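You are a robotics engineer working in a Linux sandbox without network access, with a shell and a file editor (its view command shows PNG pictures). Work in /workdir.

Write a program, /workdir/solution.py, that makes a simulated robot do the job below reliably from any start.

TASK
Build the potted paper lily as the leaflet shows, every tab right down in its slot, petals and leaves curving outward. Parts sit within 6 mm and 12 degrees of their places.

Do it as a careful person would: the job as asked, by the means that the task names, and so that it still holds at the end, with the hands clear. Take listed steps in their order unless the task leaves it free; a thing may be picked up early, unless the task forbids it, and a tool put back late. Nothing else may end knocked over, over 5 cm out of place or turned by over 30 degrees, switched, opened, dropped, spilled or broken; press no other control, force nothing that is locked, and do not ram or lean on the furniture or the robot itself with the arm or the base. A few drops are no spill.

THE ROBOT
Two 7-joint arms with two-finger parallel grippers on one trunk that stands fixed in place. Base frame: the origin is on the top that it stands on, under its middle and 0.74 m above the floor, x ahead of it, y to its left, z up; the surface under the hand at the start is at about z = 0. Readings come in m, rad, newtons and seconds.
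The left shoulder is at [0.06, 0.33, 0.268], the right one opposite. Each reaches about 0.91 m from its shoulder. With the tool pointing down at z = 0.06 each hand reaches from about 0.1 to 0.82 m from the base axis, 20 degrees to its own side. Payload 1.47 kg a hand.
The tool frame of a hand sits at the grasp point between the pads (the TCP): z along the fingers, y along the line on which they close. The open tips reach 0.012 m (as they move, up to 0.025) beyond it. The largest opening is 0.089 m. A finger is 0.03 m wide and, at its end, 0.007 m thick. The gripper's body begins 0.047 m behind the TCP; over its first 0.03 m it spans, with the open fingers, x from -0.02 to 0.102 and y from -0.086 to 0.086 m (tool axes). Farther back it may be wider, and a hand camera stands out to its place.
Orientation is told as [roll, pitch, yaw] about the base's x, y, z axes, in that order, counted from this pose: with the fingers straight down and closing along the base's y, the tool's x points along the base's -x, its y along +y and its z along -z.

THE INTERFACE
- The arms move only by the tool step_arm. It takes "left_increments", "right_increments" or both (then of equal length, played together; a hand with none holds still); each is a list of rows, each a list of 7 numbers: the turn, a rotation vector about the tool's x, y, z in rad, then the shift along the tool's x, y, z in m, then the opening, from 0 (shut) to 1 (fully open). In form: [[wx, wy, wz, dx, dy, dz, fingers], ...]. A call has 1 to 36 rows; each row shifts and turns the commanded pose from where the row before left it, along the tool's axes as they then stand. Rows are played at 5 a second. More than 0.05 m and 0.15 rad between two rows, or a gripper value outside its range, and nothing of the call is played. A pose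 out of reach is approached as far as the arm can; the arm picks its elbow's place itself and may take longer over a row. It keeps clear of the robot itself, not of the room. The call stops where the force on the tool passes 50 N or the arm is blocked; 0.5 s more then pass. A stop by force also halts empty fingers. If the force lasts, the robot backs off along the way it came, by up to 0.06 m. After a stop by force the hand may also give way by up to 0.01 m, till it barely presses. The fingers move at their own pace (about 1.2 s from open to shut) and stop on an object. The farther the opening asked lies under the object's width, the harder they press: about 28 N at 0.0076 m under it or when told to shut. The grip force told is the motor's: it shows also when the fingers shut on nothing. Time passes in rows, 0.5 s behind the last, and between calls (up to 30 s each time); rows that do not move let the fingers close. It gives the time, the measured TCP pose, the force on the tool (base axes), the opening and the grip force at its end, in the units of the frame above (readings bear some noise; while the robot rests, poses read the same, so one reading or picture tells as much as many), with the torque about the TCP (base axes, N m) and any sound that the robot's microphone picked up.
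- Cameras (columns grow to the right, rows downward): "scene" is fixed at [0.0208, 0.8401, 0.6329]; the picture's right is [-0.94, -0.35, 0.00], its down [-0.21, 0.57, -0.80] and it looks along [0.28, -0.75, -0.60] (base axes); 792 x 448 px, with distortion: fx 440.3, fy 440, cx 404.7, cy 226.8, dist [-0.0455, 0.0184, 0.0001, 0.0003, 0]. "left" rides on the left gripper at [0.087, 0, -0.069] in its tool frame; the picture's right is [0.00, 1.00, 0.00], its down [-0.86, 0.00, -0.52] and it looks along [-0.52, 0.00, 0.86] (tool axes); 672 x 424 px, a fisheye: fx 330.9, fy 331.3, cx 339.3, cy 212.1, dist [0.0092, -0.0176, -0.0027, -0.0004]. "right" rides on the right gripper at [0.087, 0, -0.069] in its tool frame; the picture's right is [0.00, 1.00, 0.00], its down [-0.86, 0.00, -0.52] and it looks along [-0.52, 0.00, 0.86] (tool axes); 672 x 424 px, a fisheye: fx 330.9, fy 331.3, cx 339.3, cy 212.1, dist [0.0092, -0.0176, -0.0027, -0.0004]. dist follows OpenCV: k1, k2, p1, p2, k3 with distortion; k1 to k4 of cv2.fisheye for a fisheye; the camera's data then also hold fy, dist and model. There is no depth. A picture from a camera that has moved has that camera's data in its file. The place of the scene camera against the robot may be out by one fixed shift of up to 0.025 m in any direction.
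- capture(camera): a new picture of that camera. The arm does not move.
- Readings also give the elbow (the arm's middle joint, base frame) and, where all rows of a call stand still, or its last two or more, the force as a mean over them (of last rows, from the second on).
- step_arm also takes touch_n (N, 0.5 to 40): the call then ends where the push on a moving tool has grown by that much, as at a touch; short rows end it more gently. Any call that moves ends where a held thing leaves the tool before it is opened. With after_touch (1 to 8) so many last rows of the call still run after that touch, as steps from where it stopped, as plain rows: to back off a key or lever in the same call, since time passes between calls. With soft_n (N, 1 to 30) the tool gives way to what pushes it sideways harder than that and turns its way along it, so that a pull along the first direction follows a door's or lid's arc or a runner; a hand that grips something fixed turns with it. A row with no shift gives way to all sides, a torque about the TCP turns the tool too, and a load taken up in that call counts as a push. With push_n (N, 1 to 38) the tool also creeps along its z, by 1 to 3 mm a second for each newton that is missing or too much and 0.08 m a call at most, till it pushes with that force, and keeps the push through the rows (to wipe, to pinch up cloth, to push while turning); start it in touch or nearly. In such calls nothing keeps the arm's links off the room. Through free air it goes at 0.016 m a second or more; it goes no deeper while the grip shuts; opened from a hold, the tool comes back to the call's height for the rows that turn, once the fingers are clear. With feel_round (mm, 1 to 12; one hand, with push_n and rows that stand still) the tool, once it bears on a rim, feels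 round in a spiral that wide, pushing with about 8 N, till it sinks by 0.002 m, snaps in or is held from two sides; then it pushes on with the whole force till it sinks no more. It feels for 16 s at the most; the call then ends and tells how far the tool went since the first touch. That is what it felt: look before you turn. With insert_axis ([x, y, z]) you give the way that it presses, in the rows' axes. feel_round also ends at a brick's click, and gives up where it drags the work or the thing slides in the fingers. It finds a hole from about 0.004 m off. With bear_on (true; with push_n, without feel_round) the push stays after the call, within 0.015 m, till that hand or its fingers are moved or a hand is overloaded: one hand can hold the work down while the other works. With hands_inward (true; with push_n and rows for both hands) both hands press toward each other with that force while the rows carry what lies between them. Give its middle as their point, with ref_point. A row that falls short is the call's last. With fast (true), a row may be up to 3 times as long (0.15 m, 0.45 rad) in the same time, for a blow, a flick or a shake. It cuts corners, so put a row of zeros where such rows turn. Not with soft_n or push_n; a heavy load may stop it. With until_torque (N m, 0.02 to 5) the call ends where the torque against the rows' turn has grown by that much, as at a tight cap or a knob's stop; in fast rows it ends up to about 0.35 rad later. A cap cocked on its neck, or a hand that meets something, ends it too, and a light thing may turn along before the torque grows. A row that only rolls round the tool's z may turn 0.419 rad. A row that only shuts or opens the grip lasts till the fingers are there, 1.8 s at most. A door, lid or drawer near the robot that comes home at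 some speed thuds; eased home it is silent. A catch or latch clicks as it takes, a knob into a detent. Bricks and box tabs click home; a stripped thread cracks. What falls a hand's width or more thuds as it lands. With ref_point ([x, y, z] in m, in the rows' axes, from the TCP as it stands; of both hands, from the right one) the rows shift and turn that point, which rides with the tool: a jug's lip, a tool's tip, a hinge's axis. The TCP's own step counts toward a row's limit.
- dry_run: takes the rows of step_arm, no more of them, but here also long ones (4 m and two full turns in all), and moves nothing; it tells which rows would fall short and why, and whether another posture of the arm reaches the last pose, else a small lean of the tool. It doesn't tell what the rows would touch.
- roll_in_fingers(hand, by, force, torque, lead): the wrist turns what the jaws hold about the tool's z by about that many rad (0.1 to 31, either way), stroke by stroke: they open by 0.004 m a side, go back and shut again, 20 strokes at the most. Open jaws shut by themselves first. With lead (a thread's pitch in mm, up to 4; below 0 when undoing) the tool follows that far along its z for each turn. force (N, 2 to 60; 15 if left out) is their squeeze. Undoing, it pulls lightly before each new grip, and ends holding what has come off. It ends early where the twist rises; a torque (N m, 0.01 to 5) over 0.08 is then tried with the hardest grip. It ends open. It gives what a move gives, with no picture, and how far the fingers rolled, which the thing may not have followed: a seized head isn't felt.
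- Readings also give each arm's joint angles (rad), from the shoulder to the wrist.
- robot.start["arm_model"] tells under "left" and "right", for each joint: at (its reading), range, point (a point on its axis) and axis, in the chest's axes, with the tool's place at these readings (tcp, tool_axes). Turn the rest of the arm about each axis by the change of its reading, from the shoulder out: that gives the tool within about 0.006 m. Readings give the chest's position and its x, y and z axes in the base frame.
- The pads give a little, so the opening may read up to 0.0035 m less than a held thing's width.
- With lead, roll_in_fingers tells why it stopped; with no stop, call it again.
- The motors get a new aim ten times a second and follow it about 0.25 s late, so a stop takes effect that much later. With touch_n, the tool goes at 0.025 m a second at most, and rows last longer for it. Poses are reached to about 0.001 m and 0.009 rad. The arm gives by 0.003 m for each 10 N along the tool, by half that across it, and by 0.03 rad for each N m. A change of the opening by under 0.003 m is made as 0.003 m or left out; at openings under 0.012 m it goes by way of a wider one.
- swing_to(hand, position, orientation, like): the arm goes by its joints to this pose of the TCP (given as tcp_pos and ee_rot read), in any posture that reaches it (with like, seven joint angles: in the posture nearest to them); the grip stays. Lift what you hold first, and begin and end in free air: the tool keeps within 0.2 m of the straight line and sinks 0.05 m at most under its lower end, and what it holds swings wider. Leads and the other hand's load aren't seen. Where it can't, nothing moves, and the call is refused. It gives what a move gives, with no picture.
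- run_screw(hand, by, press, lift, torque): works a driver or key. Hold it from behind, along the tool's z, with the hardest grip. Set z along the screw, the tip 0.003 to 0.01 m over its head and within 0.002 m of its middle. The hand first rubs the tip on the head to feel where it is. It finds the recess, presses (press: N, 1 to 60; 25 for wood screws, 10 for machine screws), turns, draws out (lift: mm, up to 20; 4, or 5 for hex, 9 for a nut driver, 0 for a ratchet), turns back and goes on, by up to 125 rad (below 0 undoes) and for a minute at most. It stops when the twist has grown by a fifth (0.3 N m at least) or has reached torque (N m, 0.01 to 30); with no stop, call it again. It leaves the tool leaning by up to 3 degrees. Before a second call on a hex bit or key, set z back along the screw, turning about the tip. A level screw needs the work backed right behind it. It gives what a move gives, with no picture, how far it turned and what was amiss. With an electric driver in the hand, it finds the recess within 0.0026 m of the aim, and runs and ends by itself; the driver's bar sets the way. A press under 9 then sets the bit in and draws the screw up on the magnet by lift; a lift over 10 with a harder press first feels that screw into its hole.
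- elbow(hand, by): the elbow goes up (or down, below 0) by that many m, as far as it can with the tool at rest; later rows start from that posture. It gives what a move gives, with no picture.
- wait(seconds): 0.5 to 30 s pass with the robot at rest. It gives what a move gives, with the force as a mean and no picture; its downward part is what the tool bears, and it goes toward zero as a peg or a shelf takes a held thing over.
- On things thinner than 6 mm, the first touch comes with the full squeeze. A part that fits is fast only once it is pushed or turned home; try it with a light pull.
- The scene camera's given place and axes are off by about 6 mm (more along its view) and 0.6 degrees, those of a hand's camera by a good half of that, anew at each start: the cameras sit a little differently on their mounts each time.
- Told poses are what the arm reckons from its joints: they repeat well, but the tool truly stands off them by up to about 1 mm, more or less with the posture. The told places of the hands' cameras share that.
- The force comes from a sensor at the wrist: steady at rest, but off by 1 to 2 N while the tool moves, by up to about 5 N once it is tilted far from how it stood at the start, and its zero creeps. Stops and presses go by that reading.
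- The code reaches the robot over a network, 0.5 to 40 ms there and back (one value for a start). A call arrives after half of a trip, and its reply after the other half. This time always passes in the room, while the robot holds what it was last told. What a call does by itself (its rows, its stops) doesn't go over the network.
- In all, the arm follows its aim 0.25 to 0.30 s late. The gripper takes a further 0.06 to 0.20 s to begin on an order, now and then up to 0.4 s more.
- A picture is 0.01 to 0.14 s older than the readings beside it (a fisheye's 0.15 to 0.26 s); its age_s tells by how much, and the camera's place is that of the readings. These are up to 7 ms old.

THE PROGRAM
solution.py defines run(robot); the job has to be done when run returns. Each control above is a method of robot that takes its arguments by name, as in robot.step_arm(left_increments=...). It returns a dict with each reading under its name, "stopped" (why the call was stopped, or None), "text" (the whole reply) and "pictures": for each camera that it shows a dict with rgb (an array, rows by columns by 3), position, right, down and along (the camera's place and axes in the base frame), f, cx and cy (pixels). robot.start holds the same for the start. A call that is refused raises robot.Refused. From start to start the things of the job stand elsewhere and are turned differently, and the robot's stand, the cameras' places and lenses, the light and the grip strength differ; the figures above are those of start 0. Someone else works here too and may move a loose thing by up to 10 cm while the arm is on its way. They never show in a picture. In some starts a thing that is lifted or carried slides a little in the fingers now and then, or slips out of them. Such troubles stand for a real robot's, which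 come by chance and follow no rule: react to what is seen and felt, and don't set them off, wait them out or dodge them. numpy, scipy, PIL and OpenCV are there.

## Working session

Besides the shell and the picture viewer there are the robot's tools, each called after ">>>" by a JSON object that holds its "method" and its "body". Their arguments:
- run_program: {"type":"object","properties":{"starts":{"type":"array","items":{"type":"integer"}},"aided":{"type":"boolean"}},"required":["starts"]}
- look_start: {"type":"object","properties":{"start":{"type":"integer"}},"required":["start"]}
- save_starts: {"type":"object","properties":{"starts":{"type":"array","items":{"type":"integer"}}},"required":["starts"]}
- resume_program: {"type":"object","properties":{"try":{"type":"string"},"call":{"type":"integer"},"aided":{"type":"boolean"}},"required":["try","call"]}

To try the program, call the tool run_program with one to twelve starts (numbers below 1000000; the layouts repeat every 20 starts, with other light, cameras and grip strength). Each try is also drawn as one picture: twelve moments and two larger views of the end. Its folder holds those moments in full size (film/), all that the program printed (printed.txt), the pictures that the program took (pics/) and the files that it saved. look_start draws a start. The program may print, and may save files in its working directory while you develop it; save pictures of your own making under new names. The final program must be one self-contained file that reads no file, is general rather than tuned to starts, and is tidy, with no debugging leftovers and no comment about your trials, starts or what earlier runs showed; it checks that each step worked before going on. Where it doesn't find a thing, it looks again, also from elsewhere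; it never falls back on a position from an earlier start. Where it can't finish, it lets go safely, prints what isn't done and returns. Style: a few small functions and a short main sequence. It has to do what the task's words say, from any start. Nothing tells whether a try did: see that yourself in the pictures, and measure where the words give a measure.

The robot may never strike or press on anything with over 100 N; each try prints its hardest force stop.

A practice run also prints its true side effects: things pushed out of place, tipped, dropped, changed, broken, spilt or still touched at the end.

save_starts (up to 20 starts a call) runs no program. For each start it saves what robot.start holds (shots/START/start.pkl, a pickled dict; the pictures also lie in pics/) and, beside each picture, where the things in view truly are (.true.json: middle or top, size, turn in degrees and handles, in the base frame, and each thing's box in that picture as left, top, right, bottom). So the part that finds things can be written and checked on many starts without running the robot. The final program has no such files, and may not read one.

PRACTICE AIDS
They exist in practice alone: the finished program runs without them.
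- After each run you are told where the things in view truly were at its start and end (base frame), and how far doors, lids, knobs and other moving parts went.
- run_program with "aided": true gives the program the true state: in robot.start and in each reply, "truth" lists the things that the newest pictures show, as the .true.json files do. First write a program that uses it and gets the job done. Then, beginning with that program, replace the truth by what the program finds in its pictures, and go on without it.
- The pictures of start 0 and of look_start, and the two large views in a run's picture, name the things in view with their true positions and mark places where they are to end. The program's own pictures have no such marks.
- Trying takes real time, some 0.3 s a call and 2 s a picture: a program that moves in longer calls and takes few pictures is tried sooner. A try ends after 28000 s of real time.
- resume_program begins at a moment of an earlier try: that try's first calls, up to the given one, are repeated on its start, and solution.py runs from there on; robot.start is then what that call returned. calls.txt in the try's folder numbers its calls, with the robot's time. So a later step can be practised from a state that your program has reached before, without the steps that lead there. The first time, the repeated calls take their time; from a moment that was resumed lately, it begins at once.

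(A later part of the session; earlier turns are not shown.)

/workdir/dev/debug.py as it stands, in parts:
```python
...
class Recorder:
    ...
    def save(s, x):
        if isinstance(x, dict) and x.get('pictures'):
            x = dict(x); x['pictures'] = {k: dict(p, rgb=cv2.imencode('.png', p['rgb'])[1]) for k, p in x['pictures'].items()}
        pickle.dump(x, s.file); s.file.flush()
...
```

>>> {"method": "run_program", "body": {"starts": [2204,2225,2246,2267,2288,2309,2330,2351,2362,2383,2415,2438]}}

```text
start 2204: the program ran to its end; ended at 933 s after 592 calls; force stops 0; side effects: none; picture: runs/032_start2204/film.png
truly, at the start (base frame, m): leaf spray middle [0.36, -0.266, 0.035], turned -90.0 degrees; stamen bunch middle [0.367, 0.039, 0.019], turned 26.0 degrees; lily petal middle [0.25, 0.085, 0.048], turned 0.0 degrees; lily petal middle [0.25, 0.155, 0.048], turned 0.0 degrees; lily petal middle [0.091, 0.198, 0.008], turned -6.0 degrees; lily petal middle [0.145, -0.227, 0.017], turned -2.0 degrees; lily petal middle [0.25, -0.305, 0.048], turned 0.0 degrees; lily petal middle [0.255, -0.452, 0.018], turned 80.0 degrees; lily leaflet middle [0.581, -0.064, 0.133], turned -89.0 degrees; lily pot middle [0.265, -0.075, 0.065], turned -90.0 degrees; lily project board middle [0.31, -0.075, 0.012], turned -90.0 degrees
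truly, at the end (base frame, m): leaf spray middle [0.265, -0.153, 0.076], turned -90.0 degrees; stamen bunch middle [0.265, -0.075, 0.157], turned -135.0 degrees; lily petal middle [0.265, -0.133, 0.145], turned -90.0 degrees; lily petal middle [0.214, -0.104, 0.145], turned -150.0 degrees; lily petal middle [0.265, -0.016, 0.145], turned 90.0 degrees; lily petal middle [0.214, -0.046, 0.145], turned 150.0 degrees; lily petal middle [0.316, -0.104, 0.145], turned -30.0 degrees; lily petal middle [0.316, -0.045, 0.145], turned 30.0 degrees
Trying again: the petal has to be laid where it can be taken better
The lily is built.

start 2225: the program ran to its end; ended at 877 s after 602 calls; force stops 0; side effects: none; picture: runs/032_start2225/film.png
truly, at the start (base frame, m): leaf spray middle [0.41, -0.166, 0.035], turned -90.0 degrees; stamen bunch middle [0.376, 0.159, 0.019], turned -4.0 degrees; lily petal middle [0.3, 0.185, 0.048], turned 0.0 degrees; lily petal middle [0.3, 0.255, 0.048], turned 0.0 degrees; lily petal middle [0.3, 0.325, 0.048], turned 0.0 degrees; lily petal middle [0.174, -0.136, 0.012], turned 12.0 degrees; lily petal middle [0.3, -0.205, 0.048], turned 0.0 degrees; lily petal middle [0.3, -0.275, 0.048], turned 0.0 degrees; lily pot middle [0.315, 0.025, 0.065], turned -90.0 degrees; lily project board middle [0.36, 0.025, 0.012], turned -90.0 degrees; lily leaflet middle [0.639, 0.015, 0.133], turned -93.0 degrees
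truly, at the end (base frame, m): leaf spray middle [0.315, -0.053, 0.076], turned -90.0 degrees; stamen bunch middle [0.315, 0.026, 0.157], turned 151.0 degrees; lily petal middle [0.315, -0.033, 0.145], turned -90.0 degrees; lily petal middle [0.264, -0.004, 0.145], turned -150.0 degrees; lily petal middle [0.366, -0.004, 0.145], turned -30.0 degrees; lily petal middle [0.264, 0.055, 0.145], turned 150.0 degrees; lily petal middle [0.315, 0.084, 0.145], turned 90.0 degrees; lily petal middle [0.366, 0.055, 0.145], turned 30.0 degrees
The lily is built.

start 2246: the program ran to its end; ended at 1162 s after 741 calls; force stops 0; side effects: none; picture: runs/032_start2246/film.png
truly, at the start (base frame, m): leaf spray middle [0.41, -0.116, 0.035], turned -90.0 degrees; stamen bunch middle [0.482, 0.126, 0.019], turned -127.0 degrees; lily petal middle [0.159, 0.126, 0.008], turned -21.0 degrees; lily petal middle [0.3, 0.305, 0.048], turned 0.0 degrees; lily petal middle [0.24, 0.451, 0.008], turned -103.0 degrees; lily petal middle [0.176, -0.066, 0.019], turned 37.0 degrees; lily petal middle [0.3, -0.155, 0.048], turned 0.0 degrees; lily petal middle [0.19, -0.209, 0.014], turned -93.0 degrees; lily pot middle [0.315, 0.075, 0.065], turned -90.0 degrees; lily project board middle [0.36, 0.075, 0.012], turned -90.0 degrees; lily leaflet middle [0.638, 0.009, 0.133], turned -89.0 degrees
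truly, at the end (base frame, m): leaf spray middle [0.315, -0.003, 0.076], turned -90.0 degrees; stamen bunch middle [0.315, 0.075, 0.157], turned 105.0 degrees; lily petal middle [0.315, 0.016, 0.145], turned -90.0 degrees; lily petal middle [0.264, 0.104, 0.145], turned 150.0 degrees; lily petal middle [0.264, 0.045, 0.145], turned -150.0 degrees; lily petal middle [0.366, 0.046, 0.145], turned -30.0 degrees; lily petal middle [0.315, 0.134, 0.145], turned 90.0 degrees; lily petal middle [0.366, 0.105, 0.145], turned 30.0 degrees
Trying again: the right hand cannot get at the petal
Trying again: the petal slipped from the left hand
Trying again: the right arm stopped (right hand): the held thing left the tool; the commanded pose is now the measured one
The lily is built.

start 2267: the program ran to its end; ended at 810 s after 533 calls; force stops 0; side effects: none; picture: runs/032_start2267/film.png
truly, at the start (base frame, m): leaf spray middle [0.41, -0.216, 0.035], turned -90.0 degrees; stamen bunch middle [0.493, 0.069, 0.016], turned 10.0 degrees; lily petal middle [0.134, 0.152, 0.008], turned -79.0 degrees; lily petal middle [0.3, 0.205, 0.048], turned 0.0 degrees; lily petal middle [0.3, 0.275, 0.048], turned 0.0 degrees; lily petal middle [0.3, -0.185, 0.048], turned 0.0 degrees; lily petal middle [0.3, -0.255, 0.048], turned 0.0 degrees; lily petal middle [0.186, -0.359, 0.013], turned 4.0 degrees; lily pot middle [0.315, -0.025, 0.065], turned -90.0 degrees; lily leaflet middle [0.635, -0.025, 0.133], turned -90.0 degrees; lily project board middle [0.36, -0.025, 0.012], turned -90.0 degrees
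truly, at the end (base frame, m): leaf spray middle [0.315, -0.103, 0.076], turned -90.0 degrees; stamen bunch middle [0.315, -0.025, 0.157], turned 136.0 degrees; lily petal middle [0.366, 0.004, 0.145], turned 30.0 degrees; lily petal middle [0.366, -0.054, 0.145], turned -30.0 degrees; lily petal middle [0.266, -0.053, 0.147], turned -150.0 degrees; lily petal middle [0.315, -0.084, 0.145], turned -90.0 degrees; lily petal middle [0.315, 0.034, 0.145], turned 90.0 degrees; lily petal middle [0.264, 0.005, 0.145], turned 150.0 degrees
Trying again: the petal has to be laid where it can be taken better
The lily is built.

start 2288: the program ran to its end; ended at 893 s after 606 calls; force stops 0; side effects: none; picture: runs/032_start2288/film.png
truly, at the start (base frame, m): leaf spray middle [0.41, -0.166, 0.035], turned -90.0 degrees; stamen bunch middle [0.374, 0.129, 0.019], turned 39.0 degrees; lily petal middle [0.3, 0.185, 0.048], turned 0.0 degrees; lily petal middle [0.3, 0.255, 0.048], turned 0.0 degrees; lily petal middle [0.3, 0.325, 0.048], turned 0.0 degrees; lily petal middle [0.3, -0.135, 0.048], turned 0.0 degrees; lily petal middle [0.3, -0.205, 0.048], turned 0.0 degrees; lily petal middle [0.239, -0.381, 0.032], turned 28.0 degrees; lily pot middle [0.315, 0.025, 0.065], turned -90.0 degrees; lily project board middle [0.36, 0.025, 0.012], turned -90.0 degrees; lily leaflet middle [0.64, -0.01, 0.133], turned -88.0 degrees
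truly, at the end (base frame, m): leaf spray middle [0.315, -0.053, 0.076], turned -90.0 degrees; stamen bunch middle [0.315, 0.026, 0.157], turned 120.0 degrees; lily petal middle [0.315, -0.033, 0.145], turned -90.0 degrees; lily petal middle [0.264, -0.004, 0.145], turned -150.0 degrees; lily petal middle [0.366, -0.004, 0.145], turned -30.0 degrees; lily petal middle [0.264, 0.055, 0.145], turned 150.0 degrees; lily petal middle [0.366, 0.054, 0.145], turned 30.0 degrees; lily petal middle [0.315, 0.084, 0.145], turned 90.0 degrees
Trying again: the petal has to be laid where it can be taken better
The lily is built.

start 2309: the program ran to its end; ended at 750 s after 510 calls; force stops 0; side effects: none; picture: runs/032_start2309/film.png
truly, at the start (base frame, m): leaf spray middle [0.36, -0.116, 0.035], turned -90.0 degrees; stamen bunch middle [0.326, 0.295, 0.019], turned -170.0 degrees; lily petal middle [0.25, 0.235, 0.048], turned 0.0 degrees; lily petal middle [0.25, 0.305, 0.048], turned 0.0 degrees; lily petal middle [0.25, 0.375, 0.048], turned 0.0 degrees; lily petal middle [0.25, -0.085, 0.048], turned 0.0 degrees; lily petal middle [0.25, -0.155, 0.048], turned 0.0 degrees; lily petal middle [0.298, -0.327, 0.006], turned -116.0 degrees; lily leaflet middle [0.59, 0.123, 0.133], turned -89.0 degrees; lily pot middle [0.265, 0.075, 0.065], turned -90.0 degrees; lily project board middle [0.31, 0.075, 0.012], turned -90.0 degrees
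truly, at the end (base frame, m): leaf spray middle [0.265, -0.003, 0.076], turned -90.0 degrees; stamen bunch middle [0.265, 0.076, 0.157], turned 136.0 degrees; lily petal middle [0.316, 0.104, 0.145], turned 30.0 degrees; lily petal middle [0.214, 0.046, 0.145], turned -150.0 degrees; lily petal middle [0.214, 0.104, 0.145], turned 150.0 degrees; lily petal middle [0.265, 0.016, 0.145], turned -90.0 degrees; lily petal middle [0.316, 0.046, 0.145], turned -30.0 degrees; lily petal middle [0.265, 0.131, 0.147], turned 90.0 degrees
The lily is built.

start 2330: the program ran to its end; ended at 847 s after 555 calls; force stops 0; side effects: none; picture: runs/032_start2330/film.png
truly, at the start (base frame, m): leaf spray middle [0.41, -0.166, 0.035], turned -90.0 degrees; stamen bunch middle [0.494, -0.088, 0.019], turned -109.0 degrees; lily petal middle [0.3, 0.185, 0.048], turned 0.0 degrees; lily petal middle [0.3, 0.255, 0.048], turned 0.0 degrees; lily petal middle [0.239, 0.423, 0.014], turned -70.0 degrees; lily petal middle [0.3, -0.135, 0.048], turned 0.0 degrees; lily petal middle [0.3, -0.205, 0.048], turned 0.0 degrees; lily petal middle [0.3, -0.275, 0.048], turned 0.0 degrees; lily pot middle [0.315, 0.025, 0.065], turned -90.0 degrees; lily project board middle [0.36, 0.025, 0.012], turned -90.0 degrees; lily leaflet middle [0.644, 0.011, 0.133], turned -89.0 degrees
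truly, at the end (base frame, m): leaf spray middle [0.315, -0.053, 0.076], turned -90.0 degrees; stamen bunch middle [0.315, 0.025, 0.157], turned 135.0 degrees; lily petal middle [0.315, -0.033, 0.145], turned -90.0 degrees; lily petal middle [0.366, -0.004, 0.145], turned -30.0 degrees; lily petal middle [0.266, 0.053, 0.147], turned 150.0 degrees; lily petal middle [0.264, -0.004, 0.145], turned -150.0 degrees; lily petal middle [0.315, 0.084, 0.145], turned 90.0 degrees; lily petal middle [0.366, 0.054, 0.145], turned 30.0 degrees
Trying again: the petal has to be laid where it can be taken better
Trying again: the left hand cannot get at the petal
The lily is built.

start 2351: the program ran to its end; ended at 850 s after 561 calls; force stops 0; side effects: none; picture: runs/032_start2351/film.png
truly, at the start (base frame, m): leaf spray middle [0.41, -0.166, 0.035], turned -90.0 degrees; stamen bunch middle [0.488, -0.06, 0.019], turned -89.0 degrees; lily petal middle [0.19, 0.065, 0.015], turned 0.0 degrees; lily petal middle [0.3, 0.255, 0.048], turned 0.0 degrees; lily petal middle [0.219, 0.433, 0.032], turned -115.0 degrees; lily petal middle [0.203, -0.061, 0.019], turned -7.0 degrees; lily petal middle [0.3, -0.205, 0.048], turned 0.0 degrees; lily petal middle [0.212, -0.304, 0.008], turned -32.0 degrees; lily pot middle [0.315, 0.025, 0.065], turned -90.0 degrees; lily project board middle [0.36, 0.025, 0.012], turned -90.0 degrees; lily leaflet middle [0.644, -0.016, 0.133], turned -92.0 degrees
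truly, at the end (base frame, m): leaf spray middle [0.315, -0.053, 0.076], turned -90.0 degrees; stamen bunch middle [0.315, 0.025, 0.157], turned 135.0 degrees; lily petal middle [0.366, 0.054, 0.145], turned 30.0 degrees; lily petal middle [0.363, -0.003, 0.147], turned -30.0 degrees; lily petal middle [0.315, -0.033, 0.145], turned -90.0 degrees; lily petal middle [0.315, 0.084, 0.145], turned 90.0 degrees; lily petal middle [0.264, 0.054, 0.145], turned 150.0 degrees; lily petal middle [0.264, -0.004, 0.145], turned -150.0 degrees
Trying again: the right hand cannot get at the petal
The lily is built.

start 2362: the program ran to its end; ended at 990 s after 639 calls; force stops 0; side effects: none; picture: runs/032_start2362/film.png
truly, at the start (base frame, m): leaf spray middle [0.36, -0.266, 0.035], turned -90.0 degrees; stamen bunch middle [0.321, 0.12, 0.019], turned 95.0 degrees; lily petal middle [0.25, 0.085, 0.048], turned 0.0 degrees; lily petal middle [0.01, 0.169, 0.008], turned -37.0 degrees; lily petal middle [0.235, 0.321, 0.01], turned 83.0 degrees; lily petal middle [0.25, -0.235, 0.048], turned 0.0 degrees; lily petal middle [0.25, -0.305, 0.048], turned 0.0 degrees; lily petal middle [0.25, -0.375, 0.048], turned 0.0 degrees; lily pot middle [0.265, -0.075, 0.065], turned -90.0 degrees; lily leaflet middle [0.594, -0.045, 0.133], turned -91.0 degrees; lily project board middle [0.31, -0.075, 0.012], turned -90.0 degrees
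truly, at the end (base frame, m): leaf spray middle [0.265, -0.153, 0.076], turned -90.0 degrees; stamen bunch middle [0.265, -0.074, 0.157], turned 136.0 degrees; lily petal middle [0.316, -0.046, 0.145], turned 30.0 degrees; lily petal middle [0.265, -0.016, 0.145], turned 90.0 degrees; lily petal middle [0.214, -0.104, 0.145], turned -150.0 degrees; lily petal middle [0.265, -0.133, 0.145], turned -90.0 degrees; lily petal middle [0.214, -0.045, 0.145], turned 150.0 degrees; lily petal middle [0.316, -0.104, 0.145], turned -30.0 degrees
Trying again: the petal has to be laid where it can be taken better
The lily is built.

start 2383: the program ran to its end; ended at 889 s after 611 calls; force stops 0; side effects: none; picture: runs/032_start2383/film.png
truly, at the start (base frame, m): leaf spray middle [0.41, -0.016, 0.035], turned -90.0 degrees; stamen bunch middle [0.458, 0.181, 0.019], turned 100.0 degrees; lily petal middle [0.196, 0.257, 0.011], turned 86.0 degrees; lily petal middle [0.3, 0.405, 0.048], turned 0.0 degrees; lily petal middle [0.221, 0.56, 0.007], turned -70.0 degrees; lily petal middle [0.151, 0.007, 0.008], turned -41.0 degrees; lily petal middle [0.3, -0.055, 0.048], turned 0.0 degrees; lily petal middle [0.111, -0.169, 0.008], turned -12.0 degrees; lily leaflet middle [0.636, 0.161, 0.133], turned -87.0 degrees; lily pot middle [0.315, 0.175, 0.065], turned -90.0 degrees; lily project board middle [0.36, 0.175, 0.012], turned -90.0 degrees
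truly, at the end (base frame, m): leaf spray middle [0.315, 0.097, 0.076], turned -90.0 degrees; stamen bunch middle [0.315, 0.176, 0.157], turned 135.0 degrees; lily petal middle [0.315, 0.117, 0.145], turned -90.0 degrees; lily petal middle [0.315, 0.234, 0.145], turned 90.0 degrees; lily petal middle [0.264, 0.146, 0.145], turned -150.0 degrees; lily petal middle [0.264, 0.204, 0.145], turned 150.0 degrees; lily petal middle [0.366, 0.146, 0.145], turned -30.0 degrees; lily petal middle [0.366, 0.205, 0.145], turned 30.0 degrees
The lily is built.

start 2415: the program ran to its end; ended at 952 s after 607 calls; force stops 0; side effects: none; picture: runs/032_start2415/film.png
truly, at the start (base frame, m): leaf spray middle [0.36, -0.266, 0.035], turned -90.0 degrees; stamen bunch middle [0.402, 0.058, 0.019], turned 2.0 degrees; lily petal middle [0.25, 0.085, 0.048], turned 0.0 degrees; lily petal middle [0.25, 0.155, 0.048], turned 0.0 degrees; lily petal middle [0.25, 0.225, 0.048], turned 0.0 degrees; lily petal middle [0.25, -0.235, 0.048], turned 0.0 degrees; lily petal middle [0.14, -0.163, 0.014], turned -99.0 degrees; lily petal middle [0.075, -0.46, 0.008], turned -18.0 degrees; lily leaflet middle [0.576, -0.065, 0.133], turned -89.0 degrees; lily pot middle [0.265, -0.075, 0.065], turned -90.0 degrees; lily project board middle [0.31, -0.075, 0.012], turned -90.0 degrees
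truly, at the end (base frame, m): leaf spray middle [0.265, -0.153, 0.076], turned -90.0 degrees; stamen bunch middle [0.265, -0.075, 0.157], turned -135.0 degrees; lily petal middle [0.265, -0.133, 0.145], turned -90.0 degrees; lily petal middle [0.214, -0.104, 0.145], turned -150.0 degrees; lily petal middle [0.217, -0.046, 0.147], turned 150.0 degrees; lily petal middle [0.265, -0.016, 0.145], turned 90.0 degrees; lily petal middle [0.316, -0.104, 0.145], turned -30.0 degrees; lily petal middle [0.316, -0.046, 0.145], turned 30.0 degrees
Trying again: the petal has to be laid where it can be taken better
Trying again: the petal has to be laid where it can be taken better
The lily is built.

start 2438: the program ran to its end; ended at 893 s after 600 calls; force stops 0; side effects: none; picture: runs/032_start2438/film.png
truly, at the start (base frame, m): leaf spray middle [0.41, -0.416, 0.035], turned -90.0 degrees; stamen bunch middle [0.426, -0.153, 0.019], turned 112.0 degrees; lily petal middle [0.156, -0.082, 0.008], turned -101.0 degrees; lily petal middle [0.3, 0.005, 0.048], turned 0.0 degrees; lily petal middle [0.216, 0.211, 0.008], turned -80.0 degrees; lily petal middle [0.3, -0.385, 0.048], turned 0.0 degrees; lily petal middle [0.3, -0.455, 0.048], turned 0.0 degrees; lily petal middle [0.148, -0.489, 0.008], turned -28.0 degrees; lily pot middle [0.315, -0.225, 0.065], turned -90.0 degrees; lily project board middle [0.36, -0.225, 0.012], turned -90.0 degrees
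truly, at the end (base frame, m): leaf spray middle [0.315, -0.303, 0.076], turned -90.0 degrees; stamen bunch middle [0.315, -0.224, 0.157], turned -134.0 degrees; lily petal middle [0.264, -0.195, 0.145], turned 150.0 degrees; lily petal middle [0.264, -0.254, 0.145], turned -150.0 degrees; lily petal middle [0.366, -0.196, 0.145], turned 30.0 degrees; lily petal middle [0.315, -0.283, 0.145], turned -90.0 degrees; lily petal middle [0.366, -0.254, 0.145], turned -30.0 degrees; lily petal middle [0.315, -0.166, 0.145], turned 90.0 degrees
Trying again: the petal is not seen clearly enough
Trying again: the petal has to be laid where it can be taken better
The lily is built.
```

```bash
cd /workdir && cmp solution.py dev/solution_031.py && echo same && python3 -m py_compile solution.py && echo compiles && grep -nE "open\(|imwrite|imread|pickle|truth|np\.load|np\.save" solution.py; ls runs | grep '^032'; ls runs/032_start2246; echo; cat runs/032_start2246/printed.txt | head -60
```

```text
same
compiles
032_start2204
032_start2225
032_start2246
032_start2267
032_start2288
032_start2309
032_start2330
032_start2351
032_start2362
032_start2383
032_start2415
032_start2438
calls.txt
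film
film.png
pics
printed.txt
solution.py

Trying again: the right hand cannot get at the petal
Trying again: the petal slipped from the left hand
Trying again: the right arm stopped (right hand): the held thing left the tool; the commanded pose is now the measured one
The lily is built.
```

View /workdir/runs/032_start2246/film.png

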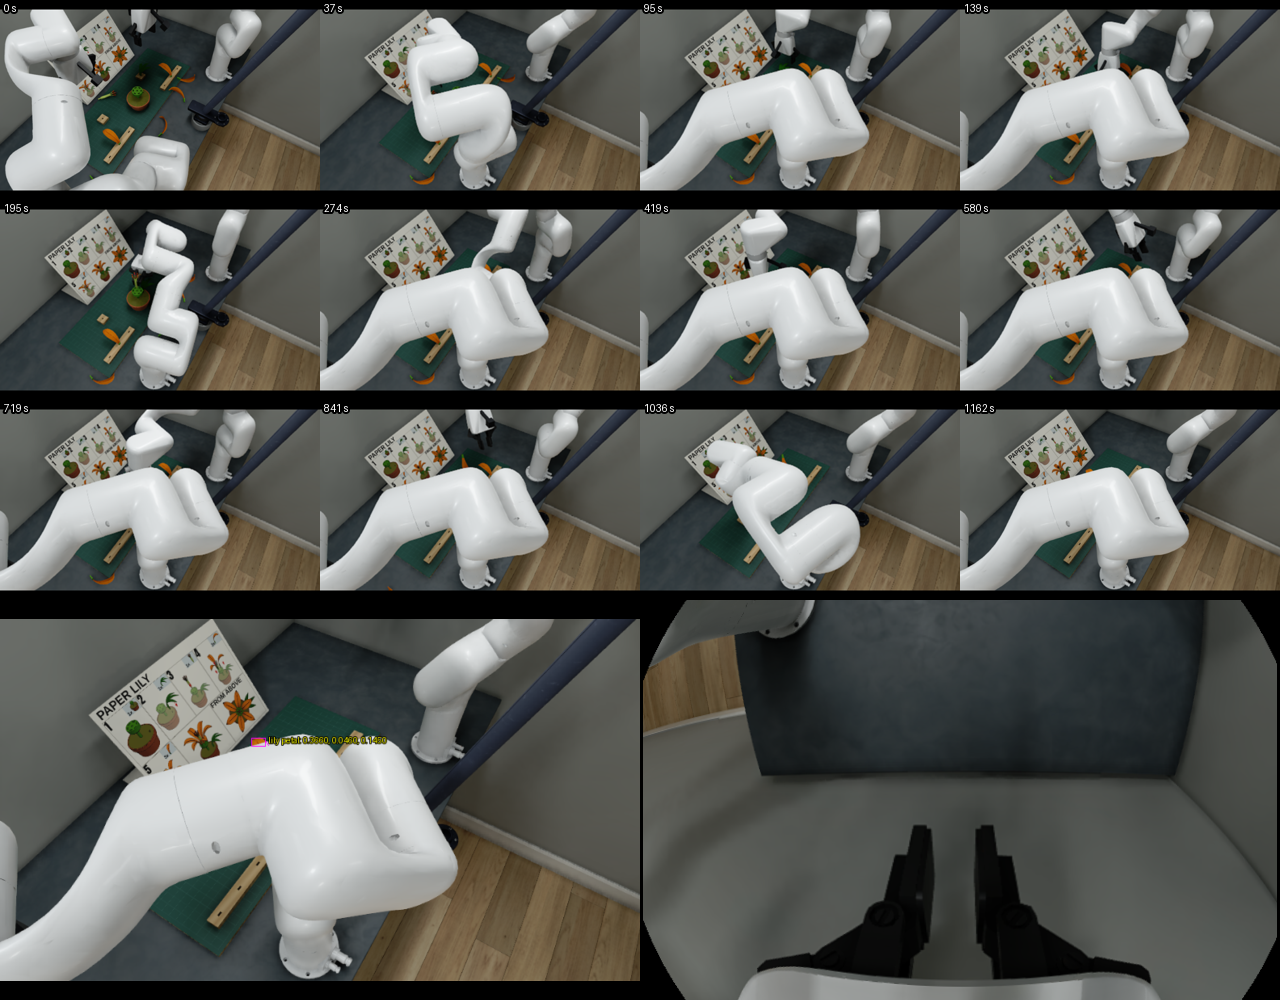

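```bash
cd /workdir && for d in runs/032_start*; do echo $d $(ls $d/pics/*.png | tail -4 | xargs -n1 basename); done; tail -12 runs/032_start2246/calls.txt | cut -c1-160
python3 - <<'E'
import glob,os
from PIL import Image, ImageDraw
W,H=448,283
ds=sorted(glob.glob('/workdir/runs/032_start*'))
sheet=Image.new('RGB',(W*3,H*4))
for i,d in enumerate(ds):
    names=[]
    for line in open(d+'/calls.txt'):
        if 'capture' in line: names.append(line)
    ps=sorted(p for p in glob.glob(d+'/pics/*.png') if 'scene' not in p)
    im=Image.open(ps[-1]).convert('RGB').resize((W,H))
    ImageDraw.Draw(im).text((60,5),os.path.basename(d)+' '+os.path.basename(ps[-1]),fill=(255,255,0))
    sheet.paste(im,((i%3)*W,(i//3)*H))
sheet.save('/tmp/final_sheet.png')
E
```

```text
runs/032_start2204 631_left.png 634_left.png 640_right.png 645_right.png
runs/032_start2225 638_left.png 641_left.png 647_right.png 653_right.png
runs/032_start2246 787_left.png 790_left.png 795_right.png 798_right.png
runs/032_start2267 570_left.png 573_left.png 578_right.png 583_right.png
runs/032_start2288 644_left.png 647_left.png 652_right.png 657_right.png
runs/032_start2309 542_left.png 546_left.png 552_right.png 558_right.png
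runs/032_start2330 593_left.png 596_left.png 601_right.png 606_right.png
runs/032_start2351 599_left.png 602_left.png 608_right.png 613_right.png
runs/032_start2362 676_left.png 679_left.png 684_right.png 689_right.png
runs/032_start2383 652_left.png 656_left.png 661_right.png 664_right.png
runs/032_start2415 647_left.png 650_left.png 656_right.png 661_right.png
runs/032_start2438 641_left.png 645_left.png 650_right.png 653_right.png
728 1143.8 s swing_to
729 1144.8 s wait
730 1144.8 s capture
731 1147.8 s swing_to
732 1150.6 s swing_to
733 1151.6 s wait
734 1151.6 s capture
735 1154.1 s swing_to
736 1155.1 s wait
737 1155.1 s capture
738 1159.3 s swing_to
739 1161.5 s swing_to
```

View /tmp/final_sheet.png

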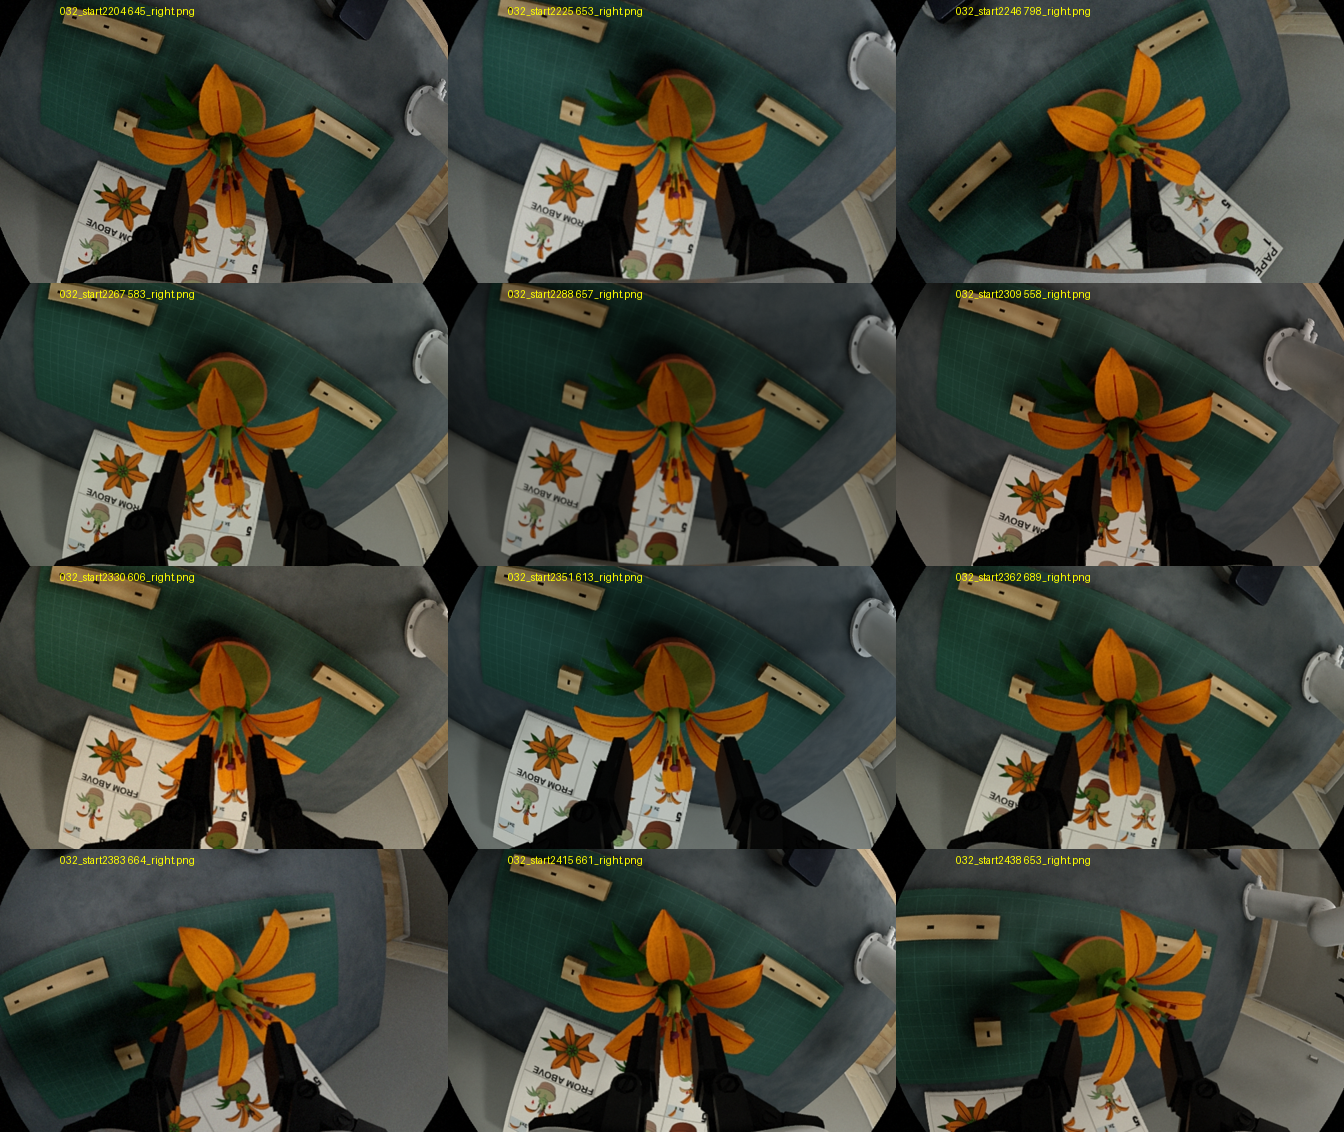

